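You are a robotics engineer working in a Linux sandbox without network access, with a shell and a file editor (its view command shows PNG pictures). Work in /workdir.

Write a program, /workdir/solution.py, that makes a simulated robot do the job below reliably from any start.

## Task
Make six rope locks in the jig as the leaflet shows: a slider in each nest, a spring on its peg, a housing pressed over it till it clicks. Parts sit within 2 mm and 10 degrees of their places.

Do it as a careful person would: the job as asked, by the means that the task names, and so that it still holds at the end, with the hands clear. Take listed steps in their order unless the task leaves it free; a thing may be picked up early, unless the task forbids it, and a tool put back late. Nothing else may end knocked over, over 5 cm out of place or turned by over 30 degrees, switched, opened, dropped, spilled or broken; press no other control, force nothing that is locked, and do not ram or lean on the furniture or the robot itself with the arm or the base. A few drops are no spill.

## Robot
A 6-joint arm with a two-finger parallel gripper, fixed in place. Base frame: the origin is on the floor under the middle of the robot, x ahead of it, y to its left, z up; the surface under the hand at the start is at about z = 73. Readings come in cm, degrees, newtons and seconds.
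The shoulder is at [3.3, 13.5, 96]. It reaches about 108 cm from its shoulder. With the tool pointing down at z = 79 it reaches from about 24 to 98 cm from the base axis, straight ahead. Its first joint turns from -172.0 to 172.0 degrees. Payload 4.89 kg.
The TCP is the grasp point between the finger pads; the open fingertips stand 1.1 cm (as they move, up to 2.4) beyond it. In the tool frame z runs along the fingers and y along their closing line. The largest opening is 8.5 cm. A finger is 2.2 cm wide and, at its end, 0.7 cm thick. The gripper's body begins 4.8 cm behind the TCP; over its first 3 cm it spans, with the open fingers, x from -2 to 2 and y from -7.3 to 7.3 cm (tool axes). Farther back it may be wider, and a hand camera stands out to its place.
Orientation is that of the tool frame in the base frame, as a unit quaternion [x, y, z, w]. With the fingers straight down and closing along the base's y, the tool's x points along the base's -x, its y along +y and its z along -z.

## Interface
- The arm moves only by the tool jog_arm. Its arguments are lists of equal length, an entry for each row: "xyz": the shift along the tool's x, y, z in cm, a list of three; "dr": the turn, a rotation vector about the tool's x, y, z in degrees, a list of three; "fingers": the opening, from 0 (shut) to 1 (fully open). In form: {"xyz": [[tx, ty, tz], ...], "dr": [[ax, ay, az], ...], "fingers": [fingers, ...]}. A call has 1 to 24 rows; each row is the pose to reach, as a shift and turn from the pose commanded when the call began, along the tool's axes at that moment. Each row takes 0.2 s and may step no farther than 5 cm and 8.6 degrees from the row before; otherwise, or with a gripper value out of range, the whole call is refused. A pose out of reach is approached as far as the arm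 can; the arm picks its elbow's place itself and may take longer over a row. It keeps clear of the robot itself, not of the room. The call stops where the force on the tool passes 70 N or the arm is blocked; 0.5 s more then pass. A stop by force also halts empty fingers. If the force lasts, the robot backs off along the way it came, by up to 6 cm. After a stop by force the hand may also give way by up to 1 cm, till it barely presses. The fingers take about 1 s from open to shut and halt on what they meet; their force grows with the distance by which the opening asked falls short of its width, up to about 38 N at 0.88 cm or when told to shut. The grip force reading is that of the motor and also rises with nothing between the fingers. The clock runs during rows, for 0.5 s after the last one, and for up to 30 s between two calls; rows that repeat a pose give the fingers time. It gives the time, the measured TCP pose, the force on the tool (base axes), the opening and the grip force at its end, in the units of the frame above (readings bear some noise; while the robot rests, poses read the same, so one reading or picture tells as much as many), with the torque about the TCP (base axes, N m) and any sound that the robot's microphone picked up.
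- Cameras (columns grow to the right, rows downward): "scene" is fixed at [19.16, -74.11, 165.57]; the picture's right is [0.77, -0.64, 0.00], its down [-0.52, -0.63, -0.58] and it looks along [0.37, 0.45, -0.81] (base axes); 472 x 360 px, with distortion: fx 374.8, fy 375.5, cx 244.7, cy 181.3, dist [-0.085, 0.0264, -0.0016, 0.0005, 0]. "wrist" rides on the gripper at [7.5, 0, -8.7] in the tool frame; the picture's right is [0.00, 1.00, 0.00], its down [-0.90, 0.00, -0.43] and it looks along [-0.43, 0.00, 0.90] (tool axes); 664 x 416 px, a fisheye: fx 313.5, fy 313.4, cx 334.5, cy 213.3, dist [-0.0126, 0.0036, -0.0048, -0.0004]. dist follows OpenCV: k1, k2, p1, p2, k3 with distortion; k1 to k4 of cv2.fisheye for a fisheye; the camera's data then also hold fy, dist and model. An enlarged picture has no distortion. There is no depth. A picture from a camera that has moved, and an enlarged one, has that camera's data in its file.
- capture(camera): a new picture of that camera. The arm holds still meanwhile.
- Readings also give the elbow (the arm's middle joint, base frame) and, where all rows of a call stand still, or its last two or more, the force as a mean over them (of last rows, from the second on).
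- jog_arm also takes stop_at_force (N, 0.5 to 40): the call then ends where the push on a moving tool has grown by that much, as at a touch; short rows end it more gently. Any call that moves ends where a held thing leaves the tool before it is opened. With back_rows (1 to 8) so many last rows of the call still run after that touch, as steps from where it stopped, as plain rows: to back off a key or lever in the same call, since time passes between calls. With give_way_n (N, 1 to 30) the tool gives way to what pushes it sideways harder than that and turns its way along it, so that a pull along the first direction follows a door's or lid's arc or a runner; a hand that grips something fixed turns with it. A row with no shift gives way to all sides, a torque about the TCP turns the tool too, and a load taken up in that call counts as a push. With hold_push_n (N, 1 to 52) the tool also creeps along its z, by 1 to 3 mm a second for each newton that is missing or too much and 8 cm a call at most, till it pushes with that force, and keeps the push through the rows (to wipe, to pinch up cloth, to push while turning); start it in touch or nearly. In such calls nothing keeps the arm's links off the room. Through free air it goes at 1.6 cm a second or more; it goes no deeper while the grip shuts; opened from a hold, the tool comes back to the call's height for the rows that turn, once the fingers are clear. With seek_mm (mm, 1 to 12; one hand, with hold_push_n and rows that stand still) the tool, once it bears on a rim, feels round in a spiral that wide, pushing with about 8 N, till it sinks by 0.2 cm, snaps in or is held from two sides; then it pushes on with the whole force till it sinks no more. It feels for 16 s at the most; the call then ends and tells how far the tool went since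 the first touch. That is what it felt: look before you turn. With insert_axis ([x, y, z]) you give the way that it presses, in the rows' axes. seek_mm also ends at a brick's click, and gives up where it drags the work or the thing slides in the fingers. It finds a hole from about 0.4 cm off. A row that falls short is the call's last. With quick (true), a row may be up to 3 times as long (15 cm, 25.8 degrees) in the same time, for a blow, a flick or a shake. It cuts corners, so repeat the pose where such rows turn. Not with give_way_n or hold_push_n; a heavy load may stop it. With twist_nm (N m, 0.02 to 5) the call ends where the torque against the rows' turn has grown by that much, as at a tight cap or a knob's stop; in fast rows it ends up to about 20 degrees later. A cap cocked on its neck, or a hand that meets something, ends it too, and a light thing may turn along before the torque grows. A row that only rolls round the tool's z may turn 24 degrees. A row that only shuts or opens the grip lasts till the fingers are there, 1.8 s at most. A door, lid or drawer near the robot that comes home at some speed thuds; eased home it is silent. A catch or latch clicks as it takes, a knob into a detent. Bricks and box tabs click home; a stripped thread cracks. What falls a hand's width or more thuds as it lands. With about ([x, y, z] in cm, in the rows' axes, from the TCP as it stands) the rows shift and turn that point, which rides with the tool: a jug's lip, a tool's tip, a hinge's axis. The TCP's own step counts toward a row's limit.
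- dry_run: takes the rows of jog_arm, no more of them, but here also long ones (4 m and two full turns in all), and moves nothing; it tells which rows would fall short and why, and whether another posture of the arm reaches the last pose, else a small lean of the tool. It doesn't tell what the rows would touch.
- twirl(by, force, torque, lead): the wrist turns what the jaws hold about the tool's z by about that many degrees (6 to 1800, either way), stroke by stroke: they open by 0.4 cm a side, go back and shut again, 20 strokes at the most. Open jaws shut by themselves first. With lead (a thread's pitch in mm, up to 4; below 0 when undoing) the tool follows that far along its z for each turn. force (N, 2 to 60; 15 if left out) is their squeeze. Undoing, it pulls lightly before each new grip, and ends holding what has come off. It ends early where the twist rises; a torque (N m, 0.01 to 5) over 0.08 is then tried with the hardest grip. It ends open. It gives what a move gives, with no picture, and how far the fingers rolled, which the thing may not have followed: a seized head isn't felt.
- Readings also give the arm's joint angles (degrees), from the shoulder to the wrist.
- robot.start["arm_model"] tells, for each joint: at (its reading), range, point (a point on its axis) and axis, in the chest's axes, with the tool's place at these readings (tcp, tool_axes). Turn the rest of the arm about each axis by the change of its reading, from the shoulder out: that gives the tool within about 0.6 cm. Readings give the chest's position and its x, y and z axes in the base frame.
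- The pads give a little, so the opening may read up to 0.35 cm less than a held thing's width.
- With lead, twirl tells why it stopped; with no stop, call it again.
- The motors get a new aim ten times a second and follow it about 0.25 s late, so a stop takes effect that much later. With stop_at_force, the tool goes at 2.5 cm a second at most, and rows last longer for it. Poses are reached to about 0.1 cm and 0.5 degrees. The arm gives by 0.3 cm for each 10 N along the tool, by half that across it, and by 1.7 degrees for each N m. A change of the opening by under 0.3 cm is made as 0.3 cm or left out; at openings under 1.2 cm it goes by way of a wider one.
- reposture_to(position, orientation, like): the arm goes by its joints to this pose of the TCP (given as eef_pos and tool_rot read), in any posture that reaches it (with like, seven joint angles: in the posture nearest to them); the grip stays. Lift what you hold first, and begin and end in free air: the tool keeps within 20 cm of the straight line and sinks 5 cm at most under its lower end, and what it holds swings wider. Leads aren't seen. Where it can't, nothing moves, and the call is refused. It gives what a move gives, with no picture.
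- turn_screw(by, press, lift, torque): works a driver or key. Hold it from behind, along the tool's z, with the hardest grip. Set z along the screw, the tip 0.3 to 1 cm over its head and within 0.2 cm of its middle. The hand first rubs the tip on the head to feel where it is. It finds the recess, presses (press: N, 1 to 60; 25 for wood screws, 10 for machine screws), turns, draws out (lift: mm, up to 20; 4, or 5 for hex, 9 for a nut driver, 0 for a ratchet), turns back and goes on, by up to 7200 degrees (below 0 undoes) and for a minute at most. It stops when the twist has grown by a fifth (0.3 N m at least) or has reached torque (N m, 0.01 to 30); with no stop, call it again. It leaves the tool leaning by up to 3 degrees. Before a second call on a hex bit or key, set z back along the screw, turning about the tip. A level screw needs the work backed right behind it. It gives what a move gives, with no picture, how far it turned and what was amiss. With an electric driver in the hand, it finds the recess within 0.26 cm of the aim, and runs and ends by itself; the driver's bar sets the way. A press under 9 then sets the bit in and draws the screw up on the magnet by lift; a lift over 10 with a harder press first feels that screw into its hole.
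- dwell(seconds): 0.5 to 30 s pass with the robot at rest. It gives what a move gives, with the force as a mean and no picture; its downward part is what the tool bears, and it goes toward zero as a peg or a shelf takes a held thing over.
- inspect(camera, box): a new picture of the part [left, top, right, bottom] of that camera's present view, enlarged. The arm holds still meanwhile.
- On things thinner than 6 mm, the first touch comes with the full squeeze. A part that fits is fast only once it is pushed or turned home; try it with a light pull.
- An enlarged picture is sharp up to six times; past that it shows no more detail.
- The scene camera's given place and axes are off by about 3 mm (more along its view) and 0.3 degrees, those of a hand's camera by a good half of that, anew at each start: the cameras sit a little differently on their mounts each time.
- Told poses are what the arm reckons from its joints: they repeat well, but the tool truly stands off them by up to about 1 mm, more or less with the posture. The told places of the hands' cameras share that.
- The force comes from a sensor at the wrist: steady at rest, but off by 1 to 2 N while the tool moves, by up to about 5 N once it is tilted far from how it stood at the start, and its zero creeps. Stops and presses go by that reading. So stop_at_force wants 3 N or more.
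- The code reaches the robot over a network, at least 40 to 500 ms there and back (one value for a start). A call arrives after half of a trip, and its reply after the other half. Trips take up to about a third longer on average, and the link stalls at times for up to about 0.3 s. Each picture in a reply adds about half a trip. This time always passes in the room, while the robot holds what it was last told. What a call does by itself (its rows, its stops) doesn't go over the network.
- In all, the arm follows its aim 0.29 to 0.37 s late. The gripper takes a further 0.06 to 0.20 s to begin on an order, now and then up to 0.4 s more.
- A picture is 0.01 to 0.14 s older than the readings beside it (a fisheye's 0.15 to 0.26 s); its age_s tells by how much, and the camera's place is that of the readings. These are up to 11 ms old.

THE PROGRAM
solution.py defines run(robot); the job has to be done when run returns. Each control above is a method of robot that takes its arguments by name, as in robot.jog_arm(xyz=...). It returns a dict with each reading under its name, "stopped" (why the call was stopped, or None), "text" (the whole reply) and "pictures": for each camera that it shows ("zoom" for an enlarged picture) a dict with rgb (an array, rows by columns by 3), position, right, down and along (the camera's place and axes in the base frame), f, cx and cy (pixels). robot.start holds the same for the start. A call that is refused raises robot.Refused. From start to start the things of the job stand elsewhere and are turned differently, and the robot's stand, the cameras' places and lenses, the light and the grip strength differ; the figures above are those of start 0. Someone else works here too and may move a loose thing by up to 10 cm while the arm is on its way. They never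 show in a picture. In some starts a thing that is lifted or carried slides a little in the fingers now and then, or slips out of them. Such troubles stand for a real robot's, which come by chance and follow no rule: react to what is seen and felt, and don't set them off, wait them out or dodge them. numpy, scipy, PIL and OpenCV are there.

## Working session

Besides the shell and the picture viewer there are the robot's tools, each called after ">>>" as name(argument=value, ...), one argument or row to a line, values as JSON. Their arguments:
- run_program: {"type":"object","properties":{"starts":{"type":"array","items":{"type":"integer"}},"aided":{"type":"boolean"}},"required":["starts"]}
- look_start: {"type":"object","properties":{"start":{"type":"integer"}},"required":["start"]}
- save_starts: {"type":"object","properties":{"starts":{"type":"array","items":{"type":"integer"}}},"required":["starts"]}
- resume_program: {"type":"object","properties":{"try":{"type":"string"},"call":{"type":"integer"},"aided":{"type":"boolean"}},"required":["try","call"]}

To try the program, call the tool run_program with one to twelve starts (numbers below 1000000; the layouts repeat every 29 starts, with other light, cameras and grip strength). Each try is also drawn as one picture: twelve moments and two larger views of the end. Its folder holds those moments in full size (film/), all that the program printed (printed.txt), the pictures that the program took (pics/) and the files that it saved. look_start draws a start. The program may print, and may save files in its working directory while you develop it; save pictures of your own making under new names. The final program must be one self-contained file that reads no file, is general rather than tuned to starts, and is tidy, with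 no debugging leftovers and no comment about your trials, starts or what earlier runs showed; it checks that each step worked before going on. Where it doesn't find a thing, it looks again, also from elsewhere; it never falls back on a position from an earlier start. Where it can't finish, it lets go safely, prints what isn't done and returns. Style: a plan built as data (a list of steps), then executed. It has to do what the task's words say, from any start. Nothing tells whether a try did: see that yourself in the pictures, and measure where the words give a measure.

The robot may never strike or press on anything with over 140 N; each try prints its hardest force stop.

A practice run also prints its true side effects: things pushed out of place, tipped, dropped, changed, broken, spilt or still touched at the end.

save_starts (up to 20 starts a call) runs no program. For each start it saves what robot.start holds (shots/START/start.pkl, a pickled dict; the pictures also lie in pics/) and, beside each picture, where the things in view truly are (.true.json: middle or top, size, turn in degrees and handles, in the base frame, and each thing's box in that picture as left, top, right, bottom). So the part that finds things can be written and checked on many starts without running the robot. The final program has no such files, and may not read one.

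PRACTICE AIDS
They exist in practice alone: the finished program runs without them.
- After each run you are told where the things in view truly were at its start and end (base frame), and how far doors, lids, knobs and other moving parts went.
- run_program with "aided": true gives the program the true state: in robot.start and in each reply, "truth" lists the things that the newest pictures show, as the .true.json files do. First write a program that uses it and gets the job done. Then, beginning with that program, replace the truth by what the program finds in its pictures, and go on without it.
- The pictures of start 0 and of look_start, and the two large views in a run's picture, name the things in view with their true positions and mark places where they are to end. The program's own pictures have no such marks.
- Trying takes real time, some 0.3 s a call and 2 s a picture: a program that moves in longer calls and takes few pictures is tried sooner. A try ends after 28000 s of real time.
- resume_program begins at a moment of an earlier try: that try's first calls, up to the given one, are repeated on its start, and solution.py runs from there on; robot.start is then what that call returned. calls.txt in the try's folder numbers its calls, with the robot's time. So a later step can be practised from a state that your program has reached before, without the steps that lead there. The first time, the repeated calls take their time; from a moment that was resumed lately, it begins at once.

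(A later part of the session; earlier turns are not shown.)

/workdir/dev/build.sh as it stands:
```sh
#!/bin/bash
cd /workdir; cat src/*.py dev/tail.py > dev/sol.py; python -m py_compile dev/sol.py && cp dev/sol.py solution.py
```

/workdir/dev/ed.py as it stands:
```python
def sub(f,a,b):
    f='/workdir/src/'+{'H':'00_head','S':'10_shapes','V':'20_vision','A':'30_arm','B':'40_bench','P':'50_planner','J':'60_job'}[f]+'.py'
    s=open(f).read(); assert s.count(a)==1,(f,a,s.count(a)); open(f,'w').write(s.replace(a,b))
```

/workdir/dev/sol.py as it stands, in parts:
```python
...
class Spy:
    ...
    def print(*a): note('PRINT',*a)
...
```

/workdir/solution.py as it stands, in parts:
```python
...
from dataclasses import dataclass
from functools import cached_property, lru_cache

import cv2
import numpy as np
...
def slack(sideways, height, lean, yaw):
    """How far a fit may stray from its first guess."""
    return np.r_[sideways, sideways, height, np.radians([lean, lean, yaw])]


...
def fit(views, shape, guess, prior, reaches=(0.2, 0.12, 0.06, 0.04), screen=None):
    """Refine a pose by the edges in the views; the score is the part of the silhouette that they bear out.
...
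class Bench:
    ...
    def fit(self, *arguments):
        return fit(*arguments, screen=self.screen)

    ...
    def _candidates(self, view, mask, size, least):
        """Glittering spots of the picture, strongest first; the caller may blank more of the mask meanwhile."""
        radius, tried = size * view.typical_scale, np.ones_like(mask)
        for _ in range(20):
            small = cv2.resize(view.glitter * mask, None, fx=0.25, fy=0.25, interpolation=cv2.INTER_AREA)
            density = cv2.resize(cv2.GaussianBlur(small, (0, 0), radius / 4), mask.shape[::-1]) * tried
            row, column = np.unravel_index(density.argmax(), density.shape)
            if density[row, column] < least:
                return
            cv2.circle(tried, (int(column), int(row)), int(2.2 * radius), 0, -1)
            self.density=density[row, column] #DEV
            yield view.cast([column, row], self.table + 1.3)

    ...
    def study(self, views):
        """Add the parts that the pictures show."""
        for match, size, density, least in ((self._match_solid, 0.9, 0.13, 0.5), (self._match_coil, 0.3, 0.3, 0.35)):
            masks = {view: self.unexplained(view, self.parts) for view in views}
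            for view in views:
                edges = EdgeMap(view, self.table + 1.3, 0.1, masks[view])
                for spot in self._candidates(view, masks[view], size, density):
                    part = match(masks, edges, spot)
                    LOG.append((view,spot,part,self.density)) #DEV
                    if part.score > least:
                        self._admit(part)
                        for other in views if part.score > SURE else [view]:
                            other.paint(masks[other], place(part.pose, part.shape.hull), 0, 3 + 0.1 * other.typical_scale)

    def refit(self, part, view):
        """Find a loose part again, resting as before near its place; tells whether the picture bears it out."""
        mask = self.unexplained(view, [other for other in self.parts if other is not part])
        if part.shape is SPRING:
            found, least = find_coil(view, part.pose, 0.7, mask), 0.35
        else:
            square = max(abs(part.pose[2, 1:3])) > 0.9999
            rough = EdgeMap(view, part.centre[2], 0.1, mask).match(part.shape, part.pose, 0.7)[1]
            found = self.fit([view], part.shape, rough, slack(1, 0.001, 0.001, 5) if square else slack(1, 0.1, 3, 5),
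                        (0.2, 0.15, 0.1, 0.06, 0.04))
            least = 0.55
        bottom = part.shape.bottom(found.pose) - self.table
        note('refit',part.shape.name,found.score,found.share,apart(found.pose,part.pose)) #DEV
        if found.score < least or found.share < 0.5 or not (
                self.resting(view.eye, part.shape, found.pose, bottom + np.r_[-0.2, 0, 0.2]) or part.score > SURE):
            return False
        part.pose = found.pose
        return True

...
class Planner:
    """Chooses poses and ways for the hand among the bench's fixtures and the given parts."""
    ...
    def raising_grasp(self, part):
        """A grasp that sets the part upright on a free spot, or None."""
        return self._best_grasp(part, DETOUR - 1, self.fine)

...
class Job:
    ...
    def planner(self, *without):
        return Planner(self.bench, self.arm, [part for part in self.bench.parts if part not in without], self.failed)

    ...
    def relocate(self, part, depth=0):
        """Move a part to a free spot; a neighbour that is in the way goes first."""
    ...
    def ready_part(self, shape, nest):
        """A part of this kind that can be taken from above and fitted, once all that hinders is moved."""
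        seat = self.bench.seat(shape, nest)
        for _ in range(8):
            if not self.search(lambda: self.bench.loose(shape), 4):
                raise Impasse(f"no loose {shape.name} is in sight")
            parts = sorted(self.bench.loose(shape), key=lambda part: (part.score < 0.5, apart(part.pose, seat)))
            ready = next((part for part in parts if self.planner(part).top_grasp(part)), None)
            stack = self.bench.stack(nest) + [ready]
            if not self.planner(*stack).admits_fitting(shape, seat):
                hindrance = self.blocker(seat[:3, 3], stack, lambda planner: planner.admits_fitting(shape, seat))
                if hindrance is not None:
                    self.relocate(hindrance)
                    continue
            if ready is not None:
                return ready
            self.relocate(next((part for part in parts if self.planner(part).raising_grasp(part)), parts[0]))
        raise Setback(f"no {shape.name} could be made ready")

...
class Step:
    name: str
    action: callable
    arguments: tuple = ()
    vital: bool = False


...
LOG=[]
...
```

```bash
cd /workdir; cat src/20_vision.py src/10_shapes.py
```

```text
# ---------------------------------------------------------------- pictures

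def camera_pose(picture):
    axes = np.column_stack([picture[k] for k in ("right", "down", "along")])
    u, _, vt = np.linalg.svd(axes)
    return frame(u @ vt, picture["position"])


def sample(image, pixels):
    pixels = np.ascontiguousarray(pixels, np.float32)
    values = cv2.remap(image, pixels.reshape(len(pixels), -1, 2), None, cv2.INTER_LINEAR,
                       borderMode=cv2.BORDER_REPLICATE)
    return values.reshape(pixels.shape[:-1] + image.shape[2:])


class View:
    """An enlarged picture with its camera; `free` is 0 where the hand hides the room."""

    def __init__(self, picture, correction, blinds=()):
        self.told = camera_pose(picture)
        self.pose = self.told @ correction
        self.focal, self.centre = picture["f"], np.array([picture["cx"], picture["cy"]])
        self.image = cv2.GaussianBlur(picture["rgb"].astype(np.float32), (0, 0), 0.8)
        self.free = np.ones(self.image.shape[:2], np.uint8)
        self.free[:3], self.free[-3:], self.free[:, :3], self.free[:, -3:] = 0, 0, 0, 0
        for corners in blinds:
            self.paint(self.free, corners, 0)

    @property
    def eye(self):
        return self.pose[:3, 3]

    def project(self, points):
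        local = (np.asarray(points) - self.eye) @ self.pose[:3, :3]
        return self.centre + self.focal * local[..., :2] / np.maximum(local[..., 2:], 0.5)

    def cast(self, pixels, height):
        """The points at that height which the pixels show."""
        pixels = np.asarray(pixels, float)
        rays = np.concatenate([(pixels - self.centre) / self.focal, np.ones_like(pixels[..., :1])], -1)
        rays = rays @ self.pose[:3, :3].T
        return self.eye + rays * (height - self.eye[2]) / np.minimum(rays[..., 2:], -0.1)

    def scale(self, point):
        """Pixels for each cm at that point."""
        return self.focal / max((point - self.eye) @ self.pose[:3, 2], 1.0)

    def paint(self, mask, points, value, grow=0):
        """Fill the outline of the convex body of these points, as far as it lies before the camera."""
        depth = (points - self.eye) @ self.pose[:3, 2] - 2.0
        before, behind = depth > 0, depth <= 0
        if not before.any():
            return
        share = (depth[before, None] / (depth[before, None] - depth[behind]))[..., None]
        cuts = points[before, None] * (1 - share) + points[behind] * share
        points = np.vstack([points[before], cuts.reshape(-1, 3)])
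        hull = cv2.convexHull(np.round(self.project(points)).astype(np.int32))
        cv2.fillConvexPoly(mask, hull, value)
        if grow >= 1:
            cv2.polylines(mask, [hull], True, value, int(2 * grow))

    def shows(self, points, mask=None):
        pixels = np.clip(np.round(self.project(points)).astype(int), 0, np.array(self.free.shape[::-1]) - 1)
        return (self.free if mask is None else mask)[pixels[..., 1], pixels[..., 0]] > 0

    @cached_property
    def typical_scale(self):
        return self.scale(self.cast(np.array(self.free.shape[::-1]) / 2, TABLE_GUESS + 1))

    @cached_property
    def busy(self):
        """From 0 where the picture is plain to 1 at edges and fine texture."""
        shade = np.log(self.image.mean(2) + 20)
        slope = np.hypot(cv2.Sobel(shade, cv2.CV_32F, 1, 0), cv2.Sobel(shade, cv2.CV_32F, 0, 1)) / 8
        floor = 2 * float(np.median(slope))
        return cv2.dilate(np.clip((slope - floor) / max(0.02, 1.5 * floor), 0, 1), np.ones((3, 3)))

    @cached_property
    def glitter(self):
        """High where the picture is busy and also shows something slim and brighter than its ground."""
        shade, shrink = np.log(self.image + 20), min(1.0, 24 / self.typical_scale)
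        small = cv2.resize(shade, None, fx=shrink, fy=shrink, interpolation=cv2.INTER_AREA)
        disc = cv2.getStructuringElement(cv2.MORPH_ELLIPSE, (int(0.95 * shrink * self.typical_scale) | 1,) * 2)
        excess = (shade - cv2.resize(cv2.morphologyEx(small, cv2.MORPH_OPEN, disc), shade.shape[1::-1])).max(2)
        floor = float(np.median(excess))
        return np.minimum(self.busy, np.clip((excess - 1.5 * floor) / max(0.05, 2 * floor), 0, 1))

    def outline(self, shape, pose):
        """The shape's silhouette points in the base frame, with their outward directions."""
        points, away = shape.edges(place(inverse(pose), self.eye))
        return place(pose, points), away @ pose[:3, :3].T


# ---------------------------------------------------------------- coarse search

class EdgeMap:
    """How strongly a view shows edges of each direction, on a grid in a level plane."""
    DIRECTIONS = 8

    def __init__(self, view, height, cell, mask=None, reach=55.0):
        self.view, self.height, self.cell = view, height, cell
        rows, columns = view.free.shape
        footprint = view.cast([[0, 0], [columns, 0], [0, rows], [columns, rows]], height)[:, :2]
        middle = view.cast([columns / 2, rows / 2], height)
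        self.corner = np.maximum(footprint.min(0), middle[:2] - reach)
        size = np.ceil((np.minimum(footprint.max(0), middle[:2] + reach) - self.corner) / cell).astype(int)
        x, y = np.meshgrid(*(self.corner[k] + (np.arange(2 * size[k]) - 0.5) * cell / 2 for k in (0, 1)))
        points = np.dstack([x, y, np.full_like(x, height)])
        blur = max(0.3, 0.2 * cell * view.scale(middle))
        colour = np.log(sample(cv2.GaussianBlur(view.image, (0, 0), blur), view.project(points)) + 20)
        shown = cv2.erode(view.shows(points, mask).astype(np.uint8), np.ones((3, 3), np.uint8)) > 0
        gx, gy = (cv2.Sobel(colour, cv2.CV_32F, *d, scale=1 / 8) for d in ((1, 0), (0, 1)))
        xx, yy, xy = (gx * gx).mean(2), (gy * gy).mean(2), (gx * gy).mean(2)
        power = np.sqrt((xx - yy) ** 2 + 4 * xy ** 2) + 1e-12
        floor = np.median(np.sqrt(power[shown])) if shown.any() else 0.0
        strength = np.clip((np.sqrt(power) - 2 * floor) / max(0.03, 4 * floor), 0, 1) * shown
        self.maps = np.empty((self.DIRECTIONS, size[1], size[0]), np.float32)
        for k in range(self.DIRECTIONS):
            double = 2 * np.pi * k / self.DIRECTIONS
            agree = ((xx - yy) * np.cos(double) + 2 * xy * np.sin(double)) / power
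            response = np.where(shown, strength * np.clip(2.5 * agree - 1.2, 0, 1), 0.25).astype(np.float32)
            response = cv2.dilate(response, np.ones((3, 3), np.uint8))
            self.maps[k] = cv2.resize(response, tuple(size), interpolation=cv2.INTER_AREA)
        self.maps -= 0.6 * self.maps.min(0)

    def _flat(self, points):
        eye = self.view.eye
        return (eye + (points - eye) * (self.height - eye[2]) / (points[..., 2:] - eye[2]))[..., :2]

    def match(self, shape, pose, span, most=90):
        """The best score of the shape within a level shift of `span`, and its pose there."""
        points, away = self.view.outline(shape, pose)
        stride = len(points) // most + 1
        points, away = points[::stride], away[::stride]
        flat = self._flat(points)
        tangent = self._flat(points + 0.01 * np.cross(away, unit(self.view.eye - points))) - flat
        kinds = np.round(np.arctan2(tangent[:, 0], -tangent[:, 1]) / np.pi * self.DIRECTIONS).astype(int)
        cells = np.round((flat - self.corner) / self.cell).astype(int)
        reach = int(np.ceil(span / self.cell))
        low, high = cells.min(0) - reach, cells.max(0) + reach + 1
        window = self._window(low, high)
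        patches = np.lib.stride_tricks.sliding_window_view(window, (2 * reach + 1,) * 2, axis=(1, 2))
        cells -= low + reach
        scores = patches[kinds % self.DIRECTIONS, cells[:, 1], cells[:, 0]].mean(0)
        row, column = np.unravel_index(scores.argmax(), scores.shape)
        stretch = self.cell * (self.view.eye[2] - pose[2, 3]) / (self.view.eye[2] - self.height)
        return scores[row, column], shift((column - reach) * stretch, (row - reach) * stretch) @ pose

    def _window(self, low, high):
        size = np.array(self.maps.shape[:0:-1])
        if (low >= 0).all() and (high <= size).all():
            return self.maps[:, low[1]:high[1], low[0]:high[0]]
        window = np.full((self.DIRECTIONS, *(high - low)[::-1]), 0.1, np.float32)
        a, b = np.maximum(low, 0), np.minimum(high, size)
        if (b > a).all():
            window[:, a[1] - low[1]:b[1] - low[1], a[0] - low[0]:b[0] - low[0]] = self.maps[:, a[1]:b[1], a[0]:b[0]]
        return window


# ---------------------------------------------------------------- fine fit

@dataclass
class Contacts:
    """Silhouette points of a model beside the edges that a picture shows near them."""
    points: np.ndarray
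    normals: np.ndarray
    targets: np.ndarray
    weights: np.ndarray
    share: float


def find_edges(view, shape, pose, reach, screen=None):
    """Look across the shape's silhouette, up to `reach` cm each way, for an edge in the picture."""
    points, away = view.outline(shape, pose)
    shown = view.shows(points + reach * away) & view.shows(points - reach * away)
    if screen:
        shown &= ~screen(view.eye, points)
    share = shown.mean() if len(shown) else 0.0
    if shown.sum() < 6:
        return Contacts(np.zeros((0, 3)), np.zeros((0, 2)), np.zeros((0, 2)), np.zeros(0), share)
    points, away = points[shown], away[shown]
    pixels = view.project(points)
    tangents = unit(view.project(points + 0.01 * np.cross(away, unit(view.eye - points))) - pixels)
    normals = np.c_[tangents[:, 1], -tangents[:, 0]]
    normals *= np.sign(np.sum(normals * (view.project(points + 0.01 * away) - pixels), 1))[:, None]
    scale = view.scale(pose[:3, 3])
    half = int(max(2.5, reach * scale)) + 2
    steps, sideways = np.arange(-half, half + 1), np.array([-1, 0, 1]) * max(1.0, 0.025 * scale)
    strips = sample(view.image, pixels[:, None, None] + steps[:, None, None] * normals[:, None, None]
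                    + sideways[:, None] * tangents[:, None, None])
    profile = strips.mean(2)
    slope = np.sqrt(((profile[:, 2:] - profile[:, :-2]) ** 2).mean(2)) / 2
    slant = np.sqrt(((strips[:, 1:-1, 2] - strips[:, 1:-1, 0]) ** 2).mean(2)) / (2 * sideways[2])
    contrast = np.maximum(slope - 1.5 * slant, 0) / (profile[:, 1:-1].mean(2) + 20)
    peaks = (slope[:, 1:-1] >= slope[:, :-2]) & (slope[:, 1:-1] > slope[:, 2:])
    merit = peaks * np.sqrt(contrast[:, 1:-1]) * (1 - 0.5 * (steps[2:-2] / half) ** 2)
    rows, best = np.arange(len(points)), merit.argmax(1) + 1
    before, peak, after = (slope[rows, best + k] for k in (-1, 0, 1))
    offsets = steps[best + 1] + np.clip(0.5 * (before - after) / np.minimum(before - 2 * peak + after, -1e-6), -1, 1)
    weights = np.clip((contrast[rows, best] - 0.004) / 0.014, 0, 1) * (merit.max(1) > 0)
    return Contacts(points, normals, pixels + offsets[:, None] * normals, weights, share)


def residuals(view, contacts, origin):
    """Edge offsets in cm and their derivatives by a shift and a turn about the origin."""
    local = (contacts.points - view.eye) @ view.pose[:3, :3]
    offsets = np.sum((contacts.targets - view.project(contacts.points)) * contacts.normals, 1)
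    along = -np.sum(contacts.normals * local[:, :2], 1) / local[:, 2]
    by_shift = np.c_[contacts.normals, along] @ view.pose[:3, :3].T
    return offsets * local[:, 2] / view.focal, np.c_[by_shift, np.cross(contacts.points - origin, by_shift)]


def trust(contacts, offsets, width):
    return contacts.weights / (1 + (offsets / width) ** 2) ** 2


def slack(sideways, height, lean, yaw):
    """How far a fit may stray from its first guess."""
    return np.r_[sideways, sideways, height, np.radians([lean, lean, yaw])]


@dataclass
class Fit:
    pose: np.ndarray
    score: float
    share: float

    @property
    def credit(self):
        """The score, lowered where the views show little of the thing."""
        return self.score * np.interp(self.share, [0.5, 1.0, 1.6], [0.3, 0.88, 1.0])


def fit(views, shape, guess, prior, reaches=(0.2, 0.12, 0.06, 0.04), screen=None):
    """Refine a pose by the edges in the views; the score is the part of the silhouette that they bear out.

    The first view is the reference; each of the others may be off by a small shift of its own.
    `screen` tells which points are hidden from an eye.
    """
    play = [0.003 * np.linalg.norm(view.eye - guess[:3, 3]) for view in views[1:]]
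    prior = np.diag(np.r_[prior, np.repeat(play, 3)] ** -2.0)
    step, noise = np.zeros(len(prior)), 0.04
    for reach in reaches:
        rows, shares = [], []
        for k, view in enumerate(views):
            own = np.eye(3, len(step), 3 + 3 * k) * (k > 0)
            pose = shift(*own @ step) @ nudged(guess, step[:6])
            contacts = find_edges(view, shape, pose, reach, screen)
            offsets, slopes = residuals(view, contacts, pose[:3, 3])
            rows.append((offsets, slopes @ np.eye(6, len(step)) + slopes[:, :3] @ own, contacts.weights))
            shares.append(contacts.share)
        offsets, slopes, weights = map(np.concatenate, zip(*rows))
        change = np.zeros(len(step))
        for width in (reach, 0.6 * reach, 0.4 * reach):
            weight = weights / (1 + ((offsets - slopes @ change) / width) ** 2) ** 2 / noise ** 2
            change = np.linalg.solve(slopes.T * weight @ slopes + prior, slopes.T * weight @ offsets - prior @ step)
        step += change
    borne = weights / (1 + ((offsets - slopes @ change) / 0.035) ** 4)
    return Fit(nudged(guess, step[:6]), borne.mean() if len(borne) else 0.0, sum(shares))


def find_coil(view, pose, span, mask):
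    """The spring shows as a glittering patch on a plain ground; its best place within `span` at the pose's height."""
    scale = view.scale(pose[:3, 3])
    outline = cv2.convexHull(view.project(place(pose, SPRING.hull)).astype(np.float32))[:, 0]
    rim, reach = int(0.1 * scale) + 8, int(span * scale) + 1
    corner = np.floor(outline.min(0)).astype(int) - rim
    size = np.ceil(outline.max(0)).astype(int) + rim - corner
    if not view.shows(pose[:3, 3] + [[0, 0, 0], pose[:3, 1], -pose[:3, 1]]).any():
        return Fit(pose, 0.0, 0.0)
    outside = np.ones(size[::-1], np.uint8)
    cv2.fillConvexPoly(outside, np.round((outline - corner) * 16).astype(np.int32), 0, shift=4)
    distance = cv2.distanceTransform(outside, cv2.DIST_L2, 3)
    move = np.float32([[1, 0, reach - corner[0]], [0, 1, reach - corner[1]]])
    valid, busy = (cv2.warpAffine(image, move, tuple(size + 2 * reach)) for image in
                   (np.float32(mask), view.glitter * mask))
    means = []
    for kernel, doubt, guess in ((distance <= 2, 0.25, 0.3), ((distance > 3) & (distance < rim - 1), 0.1, 0.5)):
        kernel = np.float32(kernel / kernel.sum())
        seen, total = (cv2.matchTemplate(image, kernel, cv2.TM_CCORR) for image in (valid, busy))
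        means.append((total + doubt * guess * (1 - seen)) / (seen + doubt * (1 - seen)))
    scores = cv2.GaussianBlur(means[0] - means[1], (0, 0), 1.0)
    row, column = np.unravel_index(scores.argmax(), scores.shape)
    centre = view.cast(view.project(pose[:3, 3]) + [column - reach, row - reach], pose[2, 3])
    found = frame(pose[:3, :3], centre)
    return Fit(found, scores[row, column], view.shows(place(found, SPRING.cloud[::7])).mean())


def calibrate(views, jig):
    """Fit the jig's pose and the camera's true seat on the hand to views from several sides."""
    jig, seen = shift(*jig[:3, 3]) @ turn("z", heading(jig[:3, 0])), []
    for view in views:
        view.pose = view.told
        rough = EdgeMap(view, jig[2, 3] + NEST_TOP, 0.08).match(NEST_WALLS, jig, 1.5, 300)[1]
        seen.append(fit([view], NEST_WALLS, rough, slack(1, 0.5, 0.1, 2), (0.2, 0.15, 0.1, 0.06)).pose)
    correction, step = np.eye(4), np.zeros(12)
    prior = np.diag(1 / np.r_[5, 5, 5, 0.001, 0.001, 0.2, 0.25, 0.25, 0.25, 0.004, 0.004, 0.004] ** 2)
    for reach in (None, None, 0.1, 0.06, 0.06):
        pose = nudged(jig, step[:6])
        normal, right = prior.copy(), -prior @ step
        for view, apparent in zip(views, seen):
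            if reach is None:
                view.pose = view.told
                contacts = find_edges(view, NEST_WALLS, apparent, 0.06)
                contacts.points = place(pose @ inverse(apparent), contacts.points)
            view.pose = view.told @ correction
            if reach is not None:
                contacts = find_edges(view, NEST_WALLS, pose, reach)
            offsets, by_jig = residuals(view, contacts, pose[:3, 3])
            by_eye = -residuals(view, contacts, view.eye)[1]
            slopes = np.c_[by_jig, by_eye[:, :3] @ view.pose[:3, :3], by_eye[:, 3:] @ view.pose[:3, :3]]
            weight = trust(contacts, offsets, reach or 9.0) / 0.15 ** 2
            normal += slopes.T * weight @ slopes
            right += slopes.T * weight @ offsets
        step += np.linalg.solve(normal, right)
        correction = nudged(np.eye(4), step[6:])
    for view in views:
        view.pose = view.told @ correction
    return nudged(jig, step[:6]), correction

# ---------------------------------------------------------------- shapes

def arc(centre, radii, start, stop, power=2.0):
    angles = np.radians(np.linspace(start, stop, 40))
    c, s = np.cos(angles), np.sin(angles)
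    return centre + np.c_[np.sign(c) * abs(c) ** (2 / power), np.sign(s) * abs(s) ** (2 / power)] * radii


def mirrored(right_half):
    return np.vstack([right_half, right_half[::-1] * [-1, 1]])


def rectangle(x, y, length, width):
    return np.array([[1, -1], [1, 1], [-1, 1], [-1, -1]]) * [length / 2, width / 2] + [x, y]


def circle(x, y, radius):
    return arc([x, y], radius, 0, 351)


class Slab:
    """An outline with holes, all counter-clockwise, drawn out along z from low to high."""
    CELL = 0.02

    def __init__(self, outline, low, high, holes=(), rounding=0.0, spacing=0.1, creases=()):
        self.outline, self.holes, self.creases = outline, holes, np.reshape(creases, (-1, 2))
        self.low, self.high, self.rounding, self.spacing = low, high, rounding, spacing
        rims = [self._sample(loop) for loop in [outline] + [hole[::-1] for hole in holes]]
        self.rim, self.normal = (np.vstack([rim[k] for rim in rims]) for k in (0, 1))
        starts = np.cumsum([0] + [len(rim[0]) for rim in rims])
        self.following = np.concatenate([np.roll(np.arange(a, b), -1) for a, b in zip(starts, starts[1:])])
        self.in_hole = np.arange(len(self.rim)) >= starts[1]
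        self.corner = outline.min(0) - 0.1
        self.solid = np.zeros(np.ceil((outline.max(0) + 0.1 - self.corner) / self.CELL).astype(int)[::-1], np.uint8)
        for loop, value in [(outline, 1)] + [(hole, 0) for hole in holes]:
            cv2.fillPoly(self.solid, [np.round((loop - self.corner) / self.CELL).astype(np.int32)], value)
        self.solid = cv2.erode(self.solid, np.ones((5, 5), np.uint8))

    def _sample(self, loop):
        closed = np.vstack([loop, loop[:1]])
        run = np.r_[0, np.cumsum(np.linalg.norm(np.diff(closed, axis=0), axis=1))]
        count = int(run[-1] / self.spacing)
        stations = (np.arange(count) + 0.5) * run[-1] / count

        def at(s):
            return np.c_[np.interp(s % run[-1], run, closed[:, 0]), np.interp(s % run[-1], run, closed[:, 1])]
        tangent = unit(at(stations + 0.03) - at(stations - 0.03))
        return at(stations), np.c_[tangent[:, 1], -tangent[:, 0]]

    def _hidden(self, points, eye):
        rays = unit(eye - points)
        faces = np.where(rays[:, 2] > 0, self.high - self.rounding, self.low + self.rounding)
        to_face = (faces - points[:, 2]) / (rays[:, 2] + 1e-9)
        depth = np.clip(to_face, 0, 3.0)[:, None, None] * np.linspace(0.12, 1, 8)[:, None]
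        cells = ((points[:, None, :2] + depth * rays[:, None, :2] - self.corner) / self.CELL).astype(int)
        cells = np.clip(cells, 0, np.array(self.solid.shape[::-1]) - 1)
        return self.solid[cells[..., 1], cells[..., 0]].any(1) & (to_face > 0.01)

    def edges(self, eye):
        """Silhouette points seen from the eye and, for each, the direction away from the material."""
        r, count = self.rounding, len(self.rim)
        core = np.c_[self.rim - r * self.normal, np.zeros(count)]
        normal = np.c_[self.normal, np.zeros(count)]
        tangent = np.c_[-normal[:, 1], normal[:, 0], np.zeros(count)]
        wall_seen = np.sum(normal * (eye - core), 1) > 0
        points, tangents, away = [], [], []
        for side, z in ((1, self.high - r), (-1, self.low + r)):
            chosen = wall_seen != (side * (eye[2] - z) > 0)
            points.append(core[chosen] + z * UP)
            tangents.append(tangent[chosen])
            away.append(normal[chosen] + side * UP)
        turning = np.flatnonzero(wall_seen != wall_seen[self.following])
        smooth = np.sum(normal[turning] * normal[self.following[turning]], 1) > 0.9
        turning = turning[smooth & ~self.in_hole[turning]]
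        for z in np.arange(self.low + r + 0.05, self.high - r, self.spacing):
            points.append(core[turning] + z * UP)
            tangents.append(np.tile(UP, (len(turning), 1)))
            away.append(normal[turning])
            outward = unit(np.c_[-np.sign(self.creases[:, 0]), np.sign(self.creases[:, 1]), 0 * self.creases[:, 0]])
            points.append(np.c_[self.creases, np.full(len(outward), z)] - r * outward)
            tangents.append(np.tile(UP, (len(outward), 1)))
            away.append(outward)
        points, tangents, away = np.vstack(points), np.vstack(tangents), np.vstack(away)
        across = unit(np.cross(tangents, eye - points))
        across *= np.sign(np.sum(across * away, 1))[:, None]
        points = points + r * across
        length = np.linalg.norm(np.cross(tangents, unit(eye - points)), axis=1)
        shown = ~self._hidden(points, eye) & (length > 0.4)
        return points[shown], across[shown]

    def corners(self):
        return np.vstack([np.c_[self.outline, np.full(len(self.outline), z)] for z in (self.low, self.high)])

    def cloud(self):
        """Points all over the faces and the outer wall."""
        face = np.argwhere(self.solid[::5, ::5])[:, ::-1] * 5 * self.CELL + self.corner
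        wall = self.rim[~self.in_hole]
        layers = np.linspace(self.low, self.high, int((self.high - self.low) / 0.1) + 2)
        return np.vstack([np.c_[face, np.full(len(face), z)] for z in (self.low, self.high)]
                         + [np.c_[wall, np.full(len(wall), z)] for z in layers])


class Shape:
    """A thing made of slabs: those in `seen` are fitted to pictures, all of them are obstacles."""

    def __init__(self, name, seen, unseen=(), axes=np.eye(4)):
        self.name, self.seen, self.slabs, self.axes = name, list(seen), list(seen) + list(unseen), axes
        self.hull = place(axes, np.vstack([slab.corners() for slab in self.slabs]))
        self.cloud = place(axes, np.vstack([slab.cloud() for slab in self.slabs]))
        self.half = self.hull.max(0)

    def edges(self, eye):
        found = [slab.edges(eye @ self.axes[:3, :3]) for slab in self.seen]
        return (place(self.axes, np.vstack([f[k] for f in found])) for k in (0, 1))

    def bottom(self, pose):
        return place(pose, self.hull)[:, 2].min()


def frames_on_board(spots, outer, inner, low, high):
    return [Slab(rectangle(x, y, *outer), low, high, [rectangle(x, y, *inner)], spacing=0.15) for x, y in spots]


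def rack(name, outer, inner):
    spots = itertools.product((-3.1, 3.1), (-5.6, 0, 5.6))
    board = Slab(rectangle(0, 0, 13.2, 16.4), 0, 1.2, spacing=0.3)
    return Shape(name, [board] + frames_on_board(spots, outer, inner, 1.2, 1.8))


SLOT_FLOOR = 0.11
SLIDER = Shape("slider", [Slab(
    mirrored(np.vstack([arc([0.9, -0.4], 0.9, -90, 0), arc([0.69, 0.19], 1.11, 0, 90),
                        [[0.365, 1.3], [0.365, SLOT_FLOOR]]])),
    -0.33, 0.33, [circle(x, 0.05, 0.395) for x in (-0.96, 0.96)], rounding=0.05,
    creases=[(-0.38, 1.285), (0.38, 1.285)])])
HOUSING = Shape("housing", [Slab(
    mirrored(np.vstack([np.maximum(arc([0, -0.02], [2.1, 1.45], -90, 0, 2.7), [0, -1.42]),
                        arc([0, -0.02], [2.1, 1.44], 0, 90, 2.7)])),
    -0.555, 0.555, [circle(x, -0.395, 0.393) for x in (-0.96, 0.96)]
    + [rectangle(x, -0.325, 0.17, 0.79) for x in (-0.3, 0.3)], rounding=0.07)])
SPRING = Shape("spring", [Slab(circle(0, 0, 0.3), -1.05, 1.05)], axes=turn("x", -90))

PLATE, NEST_TOP = 1.0, 1.8
NESTS = [(x, y) for y in (2.8, -2.8) for x in (6.4, 0.0, -6.4)]
BOLTS = list(itertools.product((-11.05, 11.05), (-4.45, 4.45)))
NEST_WALLS = Shape("nests", [Slab(rectangle(x, y, 4.49, 1.53), PLATE, NEST_TOP) for x, y in NESTS])
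NEST = Shape("nest", [Slab(rectangle(0, 0, 4.49, 1.53), PLATE, NEST_TOP)])
JIG = Shape("jig", NEST_WALLS.seen + [Slab(rectangle(0, 0, 24.65, 11.65), 0, PLATE, spacing=0.2)],
            [Slab(circle(x, y, 0.66), PLATE, PLATE + 0.6) for x, y in BOLTS])
RACKS = [rack("housing rack", (5.0, 1.9), (4.35, 1.27)), rack("slider rack", (4.4, 1.4), (3.75, 0.76))]
PEG_BAR = Shape("peg bar", [Slab(rectangle(0, 0, 4.8, 20.4), 0, 1.0, spacing=0.3)],
                [Slab(circle(0, y, 0.16), 1.0, 1.9) for y in np.arange(-2.5, 3) * 3.26])

LEAFLET = Shape("leaflet", [Slab(rectangle(0, 14.85, 42, 29.7), -0.3, 0, spacing=0.4)], axes=turn("x", 63.3))
LETTERING = np.c_[rectangle(0, -5.0, 7.4, 0.9), np.full(4, PLATE)]
```

```bash
cd /workdir; cat src/30_arm.py
```

```text
# ---------------------------------------------------------------- the arm

FULL_OPENING = 8.53


def tip_length(opening):
    """How far the fingertips stand beyond the TCP; the fingers swing on links."""
    return 2.46 - 5.7 + np.sqrt(5.7 ** 2 - (opening / 2 - 0.6) ** 2)


def finger_boxes(opening):
    """The fingers as boxes (low corner, high corner) in the tool frame."""
    tip, inner = tip_length(opening), opening / 2
    right = [((-1.1, inner, tip - 3.8), (1.1, inner + 0.8, tip)),
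             ((-1.1, inner + 0.5, tip - 3.8), (1.1, inner + 1.4, tip - 1.2)),
             ((-2.0, inner + 0.5, tip - 6.2), (2.0, inner + 3.2, tip - 3.7)),
             ((-2.0, 0.9, -8.0), (2.0, min(7.3, inner + 5.4), tip - 4.9))]
    return right + [((lo[0], -hi[1], lo[2]), (hi[0], -lo[1], hi[2])) for lo, hi in right]


BODY_BOXES = [((-3.8, -3.8, -22.0), (3.8, 3.8, -7.8)), ((-6.2, -2.2, -15.0), (-3.8, 2.2, -9.0)),
              ((3.8, -1.8, -12.0), (9.7, 1.8, -7.0))]


def box_points(low, high, spacing):
    axes = [np.linspace(a, b, int(np.ceil((b - a) / spacing)) + 1) for a, b in zip(low, high)]
    points = np.stack(np.meshgrid(*axes), -1).reshape(-1, 3)
    return points[(np.isclose(points, low) | np.isclose(points, high)).any(1)]


@lru_cache
def hand_points(opening):
    """Points on the slim ends of the fingers, and on the bulkier rest of the hand with its camera."""
    boxes = finger_boxes(opening)
    return (np.vstack([box_points(*box, 0.3) for box in boxes[0:2] + boxes[4:6]]),
            np.vstack([box_points(*box, 1.3) for box in boxes[2:4] + boxes[6:8] + BODY_BOXES]))


WRIST_UNDERSIDE = np.array([(x, y, -np.sqrt(36 - x * x - y * y))
                            for x, y in itertools.product(np.linspace(-6, 6, 10), repeat=2) if x * x + y * y < 36])


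class Kinematics:
    """Reach and posture of the arm, from the joint axes that the robot reports.

    A posture is (first joint, reach of the wrist, TCP height, wrist pitch, wrist swing, tool roll).
    `denied` lists poses that the arm has failed to take.
    """
    ROLL_LIMIT = 170.0

    def __init__(self, start):
        model = start["arm_model"]
        point, axis = np.array(model["point"]) + start["chest position"], np.array(model["axis"])
        tcp = np.array(model["tcp"]) + start["chest position"]
        side = axis[1]

        def in_plane(v):
            return np.linalg.norm(v - (v @ side) * side)
        self.base = np.r_[point[0][:2], point[1][2]]
        self.offset = (point[5] - self.base) @ side
        self.span = in_plane(point[3] - point[1]) + in_plane(point[4] - point[3])
        self.hand = abs((tcp - point[5]) @ axis[6])
        self.link = abs((tcp - point[5]) @ axis[5])
        self.denied = []

    def posture(self, pose):
        x, z = pose[:3, 0], pose[:3, 2]
        centre = pose[:3, 3] - self.hand * z - self.base
        first = heading(centre) - np.degrees(np.arcsin(min(1.0, self.offset / np.linalg.norm(centre[:2]))))
        out, side = level(first), level(first + 90)
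        link = unit(np.cross(z, side))
        return np.array([first, (centre - self.link * link) @ out, pose[2, 3],
                         np.degrees(np.arctan2(link[2], link @ out)), np.degrees(np.arcsin(np.clip(z @ side, -1, 1))),
                         np.degrees(np.arctan2(np.cross(-link, x) @ z, -link @ x))])

    def pose(self, posture):
        first, reach, height, pitch, swing, roll = posture
        axes = (turn("z", first) @ turn("y", -pitch) @ turn("x", swing) @ turn("y", 180))[:3, :3]
        origin = self.base + reach * level(first) + self.offset * level(first + 90) + axes @ [-self.link, 0, self.hand]
        return frame(axes @ turn("z", roll)[:3, :3], np.r_[origin[:2], height])

    def wrist(self, pose):
        """The middles of the three wrist housings."""
        z = pose[:3, 2]
        side = level(self.posture(pose)[0] + 90)
        centre = pose[:3, 3] - self.hand * z
        knuckle = centre - self.link * unit(np.cross(z, side))
        return np.array([centre, knuckle, knuckle - self.offset * side])

    def spare(self, pose):
        """How much farther the arm could stretch; negative where it cannot take the pose."""
        first, reach, _, pitch, swing, roll = self.posture(pose)
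        rise = self.wrist(pose)[1][2] - self.base[2]
        nearest = 29 if rise < -7 else 27 if abs(first) > 95 or pitch < -20 else 19.5
        if (abs(roll) > self.ROLL_LIMIT or abs(swing) > 70 or reach < nearest
                or any(same_pose(pose, other, 4, 20) for other in self.denied)):
            return -1.0
        return self.span - 0.25 - np.hypot(reach, rise)

    def lifted(self, pose, height):
        """The pose with its TCP at least that high, drawn in as far as the arm's length demands."""
        if pose[2, 3] >= height:
            return pose
        posture = self.posture(pose)
        posture[2] = height
        while self.spare(self.pose(posture)) < 0 and posture[1] > 40:
            posture[1] -= 1
        return self.pose(posture)

    def sweep(self, start, goal):
        """Poses along a way from start to goal that the joints can follow."""
        a, b = self.posture(start), self.posture(goal)
        count = int(max(gap(start, goal)[0] / 3, abs(b - a)[[0, 3, 4, 5]].max() / 6)) + 1
        return [self.pose(a + (b - a) * k / count) for k in range(1, count)] + [goal]


class Arm:
    """Moves the tool to poses in the base frame and takes pictures with the hand's camera."""

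    def __init__(self, robot):
        self.robot, self.kinematics = robot, Kinematics(robot.start)
        self.clicked = False
        self._read(robot.start)
        self.aim, self.opening = self.pose, FULL_OPENING
        self.lens = robot.start["pictures"]["wrist"]
        self.mount = inverse(self.pose) @ camera_pose(self.lens)
        self.correction = np.eye(4)

    def _read(self, reply):
        self.reply = reply
        self.pose = frame(Rotation.from_quat(reply["tool_rot"]).as_matrix(), reply["eef_pos"])
        self.width, self.force = reply["grip_width"], np.array(reply["contact_force"])
        self.clicked |= any(sound in reply["text"].lower() for sound in ("snap", "click"))

    def _send(self, poses, openings, **options):
        """Run the rows; the reason why they were cut short, or None."""
        steps = [inverse(self.aim) @ pose for pose in poses]
        self._read(self.robot.jog_arm(
            xyz=[step[:3, 3].tolist() for step in steps],
            dr=[Rotation.from_matrix(step[:3, :3]).as_rotvec(degrees=True).tolist() for step in steps],
            fingers=[float(np.clip(opening / FULL_OPENING, 0, 1)) for opening in openings], **options))
        self.opening = openings[-1]
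        distance, angle = gap(poses[-1], self.pose)
        if self.reply["stopped"]:
            self.aim = self.pose
        elif np.linalg.norm(self.force) > 4:
            self.aim = poses[-1]
        else:
            self.aim = blend(poses[-1], self.pose, 0.25 if distance < 0.2 and angle < 0.8 else 1.0)
        return self.reply["stopped"]

    def follow(self, poses, opening=None, pace=4.0, **options):
        """Go through the poses at `pace` cm a row at most, then rest; tells why it stopped short."""
        rows, last = [], self.aim
        for pose in poses:
            distance, angle = gap(last, pose)
            count = int(max(distance / pace, angle / 7.5)) + 1
            rows += [blend(last, pose, k / count) for k in range(1, count + 1)]
            last = pose
        opening = self.opening if opening is None else opening
        for chunk in np.array_split(np.array(rows), (len(rows) + 22) // 23):
            stopped = self._send([*chunk, chunk[-1]], [opening] * (len(chunk) + 1), **options)
            distance, angle = gap(chunk[-1], self.pose)
            if not stopped and (distance > 1 + 0.06 * np.linalg.norm(self.force) or angle > 5):
                stopped, self.aim = "the pose is out of reach", self.pose
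                if np.linalg.norm(self.force) < 8:
                    self.kinematics.denied.append(chunk[-1])
            if stopped:
                return stopped
        return None

    def grip(self, opening):
        self._send([self.aim], [opening])

    def look(self, point, half, blinds=()):
        """A picture of what lies within `half` cm of the point."""
        camera, lens = self.pose @ self.mount, self.lens
        local = place(inverse(camera), point)
        angle = np.arctan2(np.linalg.norm(local[:2]), local[2])
        bent = angle * (1 + sum(k * angle ** (2 * n + 2) for n, k in enumerate(lens["dist"])))
        middle = np.array([lens["cx"], lens["cy"]]) + lens["f"] * bent * unit(local[:2])
        radius = lens["f"] * np.arctan2(half, np.linalg.norm(local))
        size = lens["rgb"].shape[1::-1]
        box = np.r_[np.clip(middle - radius, 0, np.array(size) - 20), np.clip(middle + radius, 20, size)]
        picture = self.robot.inspect(camera="wrist", box=[int(v) for v in box])["pictures"]["zoom"]
        tool = camera_pose(picture) @ inverse(self.mount)
        fingers = [place(tool, box_points(np.array(low) - 0.03, np.array(high) + 0.03, 99))
                   for low, high in finger_boxes(self.width)]
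        return View(picture, self.correction, fingers + list(blinds))
```

```bash
cd /workdir; ls runs | tail -30; for s in 32 45 37; do echo == $s; ls runs/027_start$s | head; wc -l runs/027_start$s/calls.txt; tail -3 runs/027_start$s/calls.txt | cut -c1-200; cat runs/027_start$s/printed.txt | tail -5; done; df -h /workdir | tail -1; du -sh runs; free -m
```

```text
020_start7
020_start8
021_start10
021_start11
021_start12
021_start13
021_start14
021_start4
021_start5
021_start9
022_start4
023_start4
024_start5
025_start9
026_start12
026_start14
026_start15
026_start16
026_start17
026_start18
026_start19
026_start4
027_start29
027_start30
027_start32
027_start35
027_start36
027_start37
027_start42
027_start45
== 32
calls.txt
film
film.png
pics
printed.txt
solution.py
598 runs/027_start32/calls.txt
596 1552.3 s inspect
597 1584.6 s jog_arm
598 1614.7 s inspect
== 45
calls.txt
film
film.png
pics
printed.txt
solution.py
474 runs/027_start45/calls.txt
472 1042.7 s inspect
473 1045.5 s jog_arm
474 1045.7 s inspect
== 37
pics
printed.txt
solution.py
/dev/vda        252G  5.7G   76G   7% /
4.0G	runs
               total        used        free      shared  buff/cache   available
Mem:            3984         348        3458          13         409        3636
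Swap:              0           0           0wc: runs/027_start37/calls.txt: No such file or directory
tail: cannot open 'runs/027_start37/calls.txt' for reading: No such file or directory
```

```bash
cd /workdir/dev; cat rep.py; cat sum.sh; cat inject.py; cat ed.py; cat show.py
```

```text
import sys,glob,pickle,numpy as np,cv2
sys.path.insert(0,'/workdir/dev')
from sol import *
import off
def loadrun(d):
    log=pickle.load(open(d+'/log.pkl','rb'))
    files=sorted(glob.glob(d+'/pics/*_zoom.png'),key=lambda f:int(f.split('/')[-1].split('_')[0]))
    return log,files
def mkview(log,files,i,corr=None):
    e=log['views'][i]; pic=off.load(files[i])
    v=View(pic,e['corr'] if corr is None else corr)
    v.free=np.unpackbits(e['free'])[:v.free.size].reshape(v.free.shape)
    v.rgb=pic['rgb']
    return v
def draw(v,items,scale=1):
    im=np.ascontiguousarray(v.rgb[:,:,::-1]); im=cv2.resize(im,None,fx=scale,fy=scale,interpolation=cv2.INTER_CUBIC)
    for it in items:
        shape,pose=it[:2]; col=it[2] if len(it)>2 else (0,0,255)
        p,_=v.outline(shape,pose)
        for x,y in (v.project(p)+0.5)*scale-0.5:
            if 0<=x<im.shape[1]-1 and 0<=y<im.shape[0]-1: im[int(round(y)),int(round(x))]=col
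        if len(it)>3:
            x,y=v.project(pose[:3,3])*scale; cv2.putText(im,it[3],(int(x)+10,int(y)-10),0,0.45,col,1)
    return im
def survey(s,run='017'):
    """calibrated views of a data run"""
    log,files=loadrun(f'/workdir/runs/{run}_start{s}')
    fn=f'/workdir/dev/cal{run}_{s}.pkl'
    import os
    if not os.path.exists(fn):
        jig=log['notes']['jig']; jig=shift(*jig[:3,3])@turn('z',heading(jig[:3,0]))
        pickle.dump(calibrate([mkview(log,files,i,np.eye(4)) for i in range(1,6)],jig),open(fn,'wb'))
    jig,corr=pickle.load(open(fn,'rb'))
    return log,jig,[mkview(log,files,i,corr) for i in range(len(files))]

class Fake:
    def __init__(s,n): s.start=pickle.load(open(f'/workdir/shots/{n%29}/start.pkl','rb'))
np.set_printoptions(precision=2,suppress=True,linewidth=200)
#!/bin/bash
for r in "$@"; do echo "== $r"; grep -E "PRINT|SOUND|CRASH|DROP" /workdir/runs/$r/notes.txt | sed 's/; the commanded.*//; s/the move ended early: stopped in//; s/PRINT //' | awk '{k=$0; sub(/^ *[0-9]+s c[0-9]+ v[0-9]+ /,"",k); if(k==p){n++}else{if(n)print "      x"n" more"; n=0; print substr($0,1,140)}; p=k}' | head -${N:-16}; done
"""inject.py run 'step' [extra.py] : writes solution.py that resumes at that step; prints the call"""
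import sys,pickle,base64,numpy as np,subprocess
subprocess.run(['bash','/workdir/dev/build.sh'])
run,step=sys.argv[1:3]
log=pickle.load(open(f'/workdir/runs/{run}/log.pkl','rb'))
st=[s for s in log['states'] if s['step']==step][0]
start=pickle.load(open(f"/workdir/shots/{int(run.split('start')[1])%29}/start.pkl",'rb'))
start={k:v for k,v in start.items() if k!='truth'}
sh={k:p['rgb'].shape for k,p in start['pictures'].items()}
for p in start['pictures'].values(): p['rgb']=None
code=f"RESUME=pickle.loads(base64.b64decode({base64.b64encode(pickle.dumps(dict(st,start=start)))!r}))\nfor k,v in {sh}.items(): RESUME['start']['pictures'][k]['rgb']=np.zeros(v,np.uint8)\n"
if len(sys.argv)>3: code+=open(sys.argv[3]).read()
s=open('/workdir/dev/sol.py').read().replace('#INJECT',code)
open('/workdir/solution.py','w').write(s); print('call',st['call'])
def sub(f,a,b):
    f='/workdir/src/'+{'H':'00_head','S':'10_shapes','V':'20_vision','A':'30_arm','B':'40_bench','P':'50_planner','J':'60_job'}[f]+'.py'
    s=open(f).read(); assert s.count(a)==1,(f,a,s.count(a)); open(f,'w').write(s.replace(a,b))
from rep import *
# usage: show.py run:view ...   draws the loose parts as known two views later
ims=[]
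for a in sys.argv[1:]:
    run,i=a.split(':'); i=int(i); log,files=loadrun('/workdir/runs/'+run)
    v=mkview(log,files,i); e=log['views'][i]
    st=e['state'] if e['tag']!='tour' else log['views'][min(i+2,len(log['views'])-1)]['state']
    items=[(SH[n],p,(0,0,255),f'{n[:2]}{s:.2f}') for n,p,s,nest in st[2] if nest is None and np.linalg.norm(p[:2,3]-e['point'][:2])<14]
    print(a,e['tag'],'c',e['call'],e['point'],[(it[3],it[1][:3,3],'y',it[1][:3,1],'z',it[1][:3,2]) for it in items if np.linalg.norm(it[1][:2,3]-e['point'][:2])<2])
    T=dict(log.get('truth',[])).get(e['call'],[])
    print('   truth',[(x['name'][10:13],x['centre'],x['yaw'],x['tilt']) for x in T if np.linalg.norm(np.array(x['centre'])[:2]-e['point'][:2])<3])
    ims.append(cv2.resize(draw(v,items,1),(560,560),interpolation=cv2.INTER_AREA))
n=3 if len(ims)>4 or len(ims)==3 else min(2,len(ims))
while len(ims)%n: ims.append(ims[0]*0)
cv2.imwrite('o.png',np.vstack([np.hstack(ims[k:k+n]) for k in range(0,len(ims),n)]))
```

```bash
cd /workdir; for s in 32 45 29; do echo == $s; ls -la --time-style=full-iso runs/027_start$s | cut -c24-; ls -la --time-style=full-iso runs/027_start$s/pics | tail -4| cut -c24-; python - <<E
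import numpy as np
t=[float(l.split()[1]) for l in open('runs/027_start$s/calls.txt') if l.split()[0].isdigit()]
d=np.diff(t); print(len(t),t[-1],'gaps>20:',[(i+2,round(x)) for i,x in enumerate(d) if x>20])
E
done; cat runs/027_start37/printed.txt; ls runs/027_start37/pics | wc -l; ls -la --time-style=full-iso runs/027_start37/pics | tail -2
```

```text
== 32

nt    4096 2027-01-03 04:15:33.540552891 +0000 .
nt    4096 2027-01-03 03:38:49.612447529 +0000 ..
nt   11985 1970-01-01 00:00:00.000000000 +0000 calls.txt
nt    4096 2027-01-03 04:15:32.812552856 +0000 film
nt 1409359 1970-01-01 00:00:00.000000000 +0000 film.png
nt   12288 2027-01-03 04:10:54.092539531 +0000 pics
nt       0 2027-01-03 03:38:41.048447120 +0000 printed.txt
nt   95432 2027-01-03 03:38:40.728994200 +0000 solution.py
t    196 1970-01-01 00:00:00.000000000 +0000 652_zoom.json
t 508426 1970-01-01 00:00:00.000000000 +0000 652_zoom.png
t    198 1970-01-01 00:00:00.000000000 +0000 655_zoom.json
t 505902 1970-01-01 00:00:00.000000000 +0000 655_zoom.png
598 1614.7 gaps>20: [(35, 34), (595, 29), (596, 30), (597, 32), (598, 30)]
== 45

nt    4096 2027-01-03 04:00:34.488509910 +0000 .
nt    4096 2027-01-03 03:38:49.612447529 +0000 ..
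nt    9363 1970-01-01 00:00:00.000000000 +0000 calls.txt
nt    4096 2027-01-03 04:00:33.940509884 +0000 film
nt 1522206 1970-01-01 00:00:00.000000000 +0000 film.png
nt   12288 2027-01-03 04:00:08.876508686 +0000 pics
nt       0 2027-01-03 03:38:40.636530682 +0000 printed.txt
nt   95432 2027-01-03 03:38:40.232330530 +0000 solution.py
t    196 1970-01-01 00:00:00.000000000 +0000 522_zoom.json
t 622838 1970-01-01 00:00:00.000000000 +0000 522_zoom.png
t    195 1970-01-01 00:00:00.000000000 +0000 524_zoom.json
t 609543 1970-01-01 00:00:00.000000000 +0000 524_zoom.png
474 1045.7 gaps>20: [(35, 35)]
== 29

nt     4096 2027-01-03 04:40:55.656625657 +0000 .
nt     4096 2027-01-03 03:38:49.612447529 +0000 ..
nt    26104 1970-01-01 00:00:00.000000000 +0000 calls.txt
nt     4096 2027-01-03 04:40:55.084625630 +0000 film
nt  1557826 1970-01-01 00:00:00.000000000 +0000 film.png
nt 18380805 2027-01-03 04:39:55.564622785 +0000 log.pkl
nt    21422 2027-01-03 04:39:55.570233582 +0000 notes.txt
nt    20480 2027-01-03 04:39:52.884622657 +0000 pics
nt       66 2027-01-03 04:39:55.570233582 +0000 printed.txt
nt    95432 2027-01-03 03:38:40.337769077 +0000 solution.py
t    195 1970-01-01 00:00:00.000000000 +0000 993_zoom.json
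t 540315 1970-01-01 00:00:00.000000000 +0000 993_zoom.png
t    197 1970-01-01 00:00:00.000000000 +0000 995_zoom.json
t 540263 1970-01-01 00:00:00.000000000 +0000 995_zoom.png
1257 3564.2 gaps>20: [(35, 36), (590, 33), (591, 32), (592, 32)]
322
-rw-r--r-- 1 agent agent    195 1970-01-01 00:00:00.000000000 +0000 642_zoom.json
-rw-r--r-- 1 agent agent 670609 1970-01-01 00:00:00.000000000 +0000 642_zoom.png
```

```bash
cd /workdir/dev; cp -r ../src ../src_bak6; python - <<'E'
from ed import sub
sub('B',"            self.density=density[row, column] #DEV\n","")
sub('B',"                    LOG.append((view,spot,part,self.density)) #DEV\n","")
sub('B',"""            found = self.fit([view], part.shape, rough, slack(1, 0.001, 0.001, 5) if square else slack(1, 0.1, 3, 5),
                        (0.2, 0.15, 0.1, 0.06, 0.04))
""","""            prior = slack(1, 0.001, 0.001, 5) if square else slack(1, 0.1, 3, 5)
            found = self.fit([view], part.shape, rough, prior, (0.2, 0.15, 0.1, 0.06, 0.04))
""")
sub('J',"""            self.relocate(next((part for part in parts if self.planner(part).raising_grasp(part)), parts[0]))
""","""            movable = (part for choose in (Planner.raising_grasp, Planner.moving_grasp)
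                       for part in parts if choose(self.planner(part), part))
            self.relocate(next(movable, parts[0]))
""")
sub('J',"    action: callable\n","    action: Callable\n")
sub('H',"from functools import cached_property, lru_cache\n","from functools import cached_property, lru_cache\nfrom typing import Callable\n")
E
cat > final.sh <<'E'
#!/bin/bash
cd /workdir; cat src/*.py | grep -v '#DEV' > solution.py; python -m py_compile solution.py; rm -rf __pycache__
E
cat > lint.py <<'E'
import ast,re,builtins,collections
s=open('/workdir/solution.py').read(); t=ast.parse(s)
for i,l in enumerate(s.split('\n'),1):
    if len(l)>120: print('long',i,len(l),l.strip()[:70])
words=collections.Counter(re.findall(r'[A-Za-z_]\w*',s))
defs=set()
for n in ast.walk(t):
    if isinstance(n,(ast.FunctionDef,ast.ClassDef)): defs.add(n.name)
    elif isinstance(n,ast.Name) and isinstance(n.ctx,ast.Store): defs.add(n.id)
    elif isinstance(n,ast.Attribute) and isinstance(n.ctx,ast.Store): defs.add(n.attr)
    elif isinstance(n,ast.arg): defs.add(n.arg)
    elif isinstance(n,ast.alias): defs.add(n.asname or n.name)
    elif isinstance(n,ast.ExceptHandler) and n.name: defs.add(n.name)
print('once:',[d for d in defs if words[d]<2])
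print('undefined:',{n.id for n in ast.walk(t) if isinstance(n,ast.Name) and n.id not in defs and not hasattr(builtins,n.id)})
for f in ast.walk(t):
    if isinstance(f,ast.FunctionDef):
        st={n.id for n in ast.walk(f) if isinstance(n,ast.Name) and isinstance(n.ctx,ast.Store)}|{a.arg for a in f.args.args}
        ld={n.id for n in ast.walk(f) if isinstance(n,ast.Name) and isinstance(n.ctx,ast.Load)}
        if st-ld-{'_','self'}: print('unused in',f.name,st-ld-{'_','self'})
print(len(s.split('\n')),'lines', [w for w in ('note','LOG','record','begin','truth','open','pickle') if words[w]])
E
bash final.sh; python lint.py
```

```text
long 897 121 rests = (self.clearance(self.shrunk, clouds).min(1) > -0.1) & (self.cl
long 959 123 leaning = best_of(self.fit(views, shape, option, slack(1, 0.2, 10, 8),
long 1039 122 other.paint(masks[other], place(part.pose, part.shape.hull), 0, 3 + 0.
long 1104 121 PARKING = sorted(itertools.product(range(-32, 33, 4), range(-27, -10, 
long 1218 122 tools = [part.pose @ turn("y", yaw) @ inverse(hold) for yaw in range(0
long 1667 121 """Press a housing that stands proud with the shut fingers. If it is c
once: []
undefined: set()
unused in let_go {'grasp'}
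1804 lines []
```

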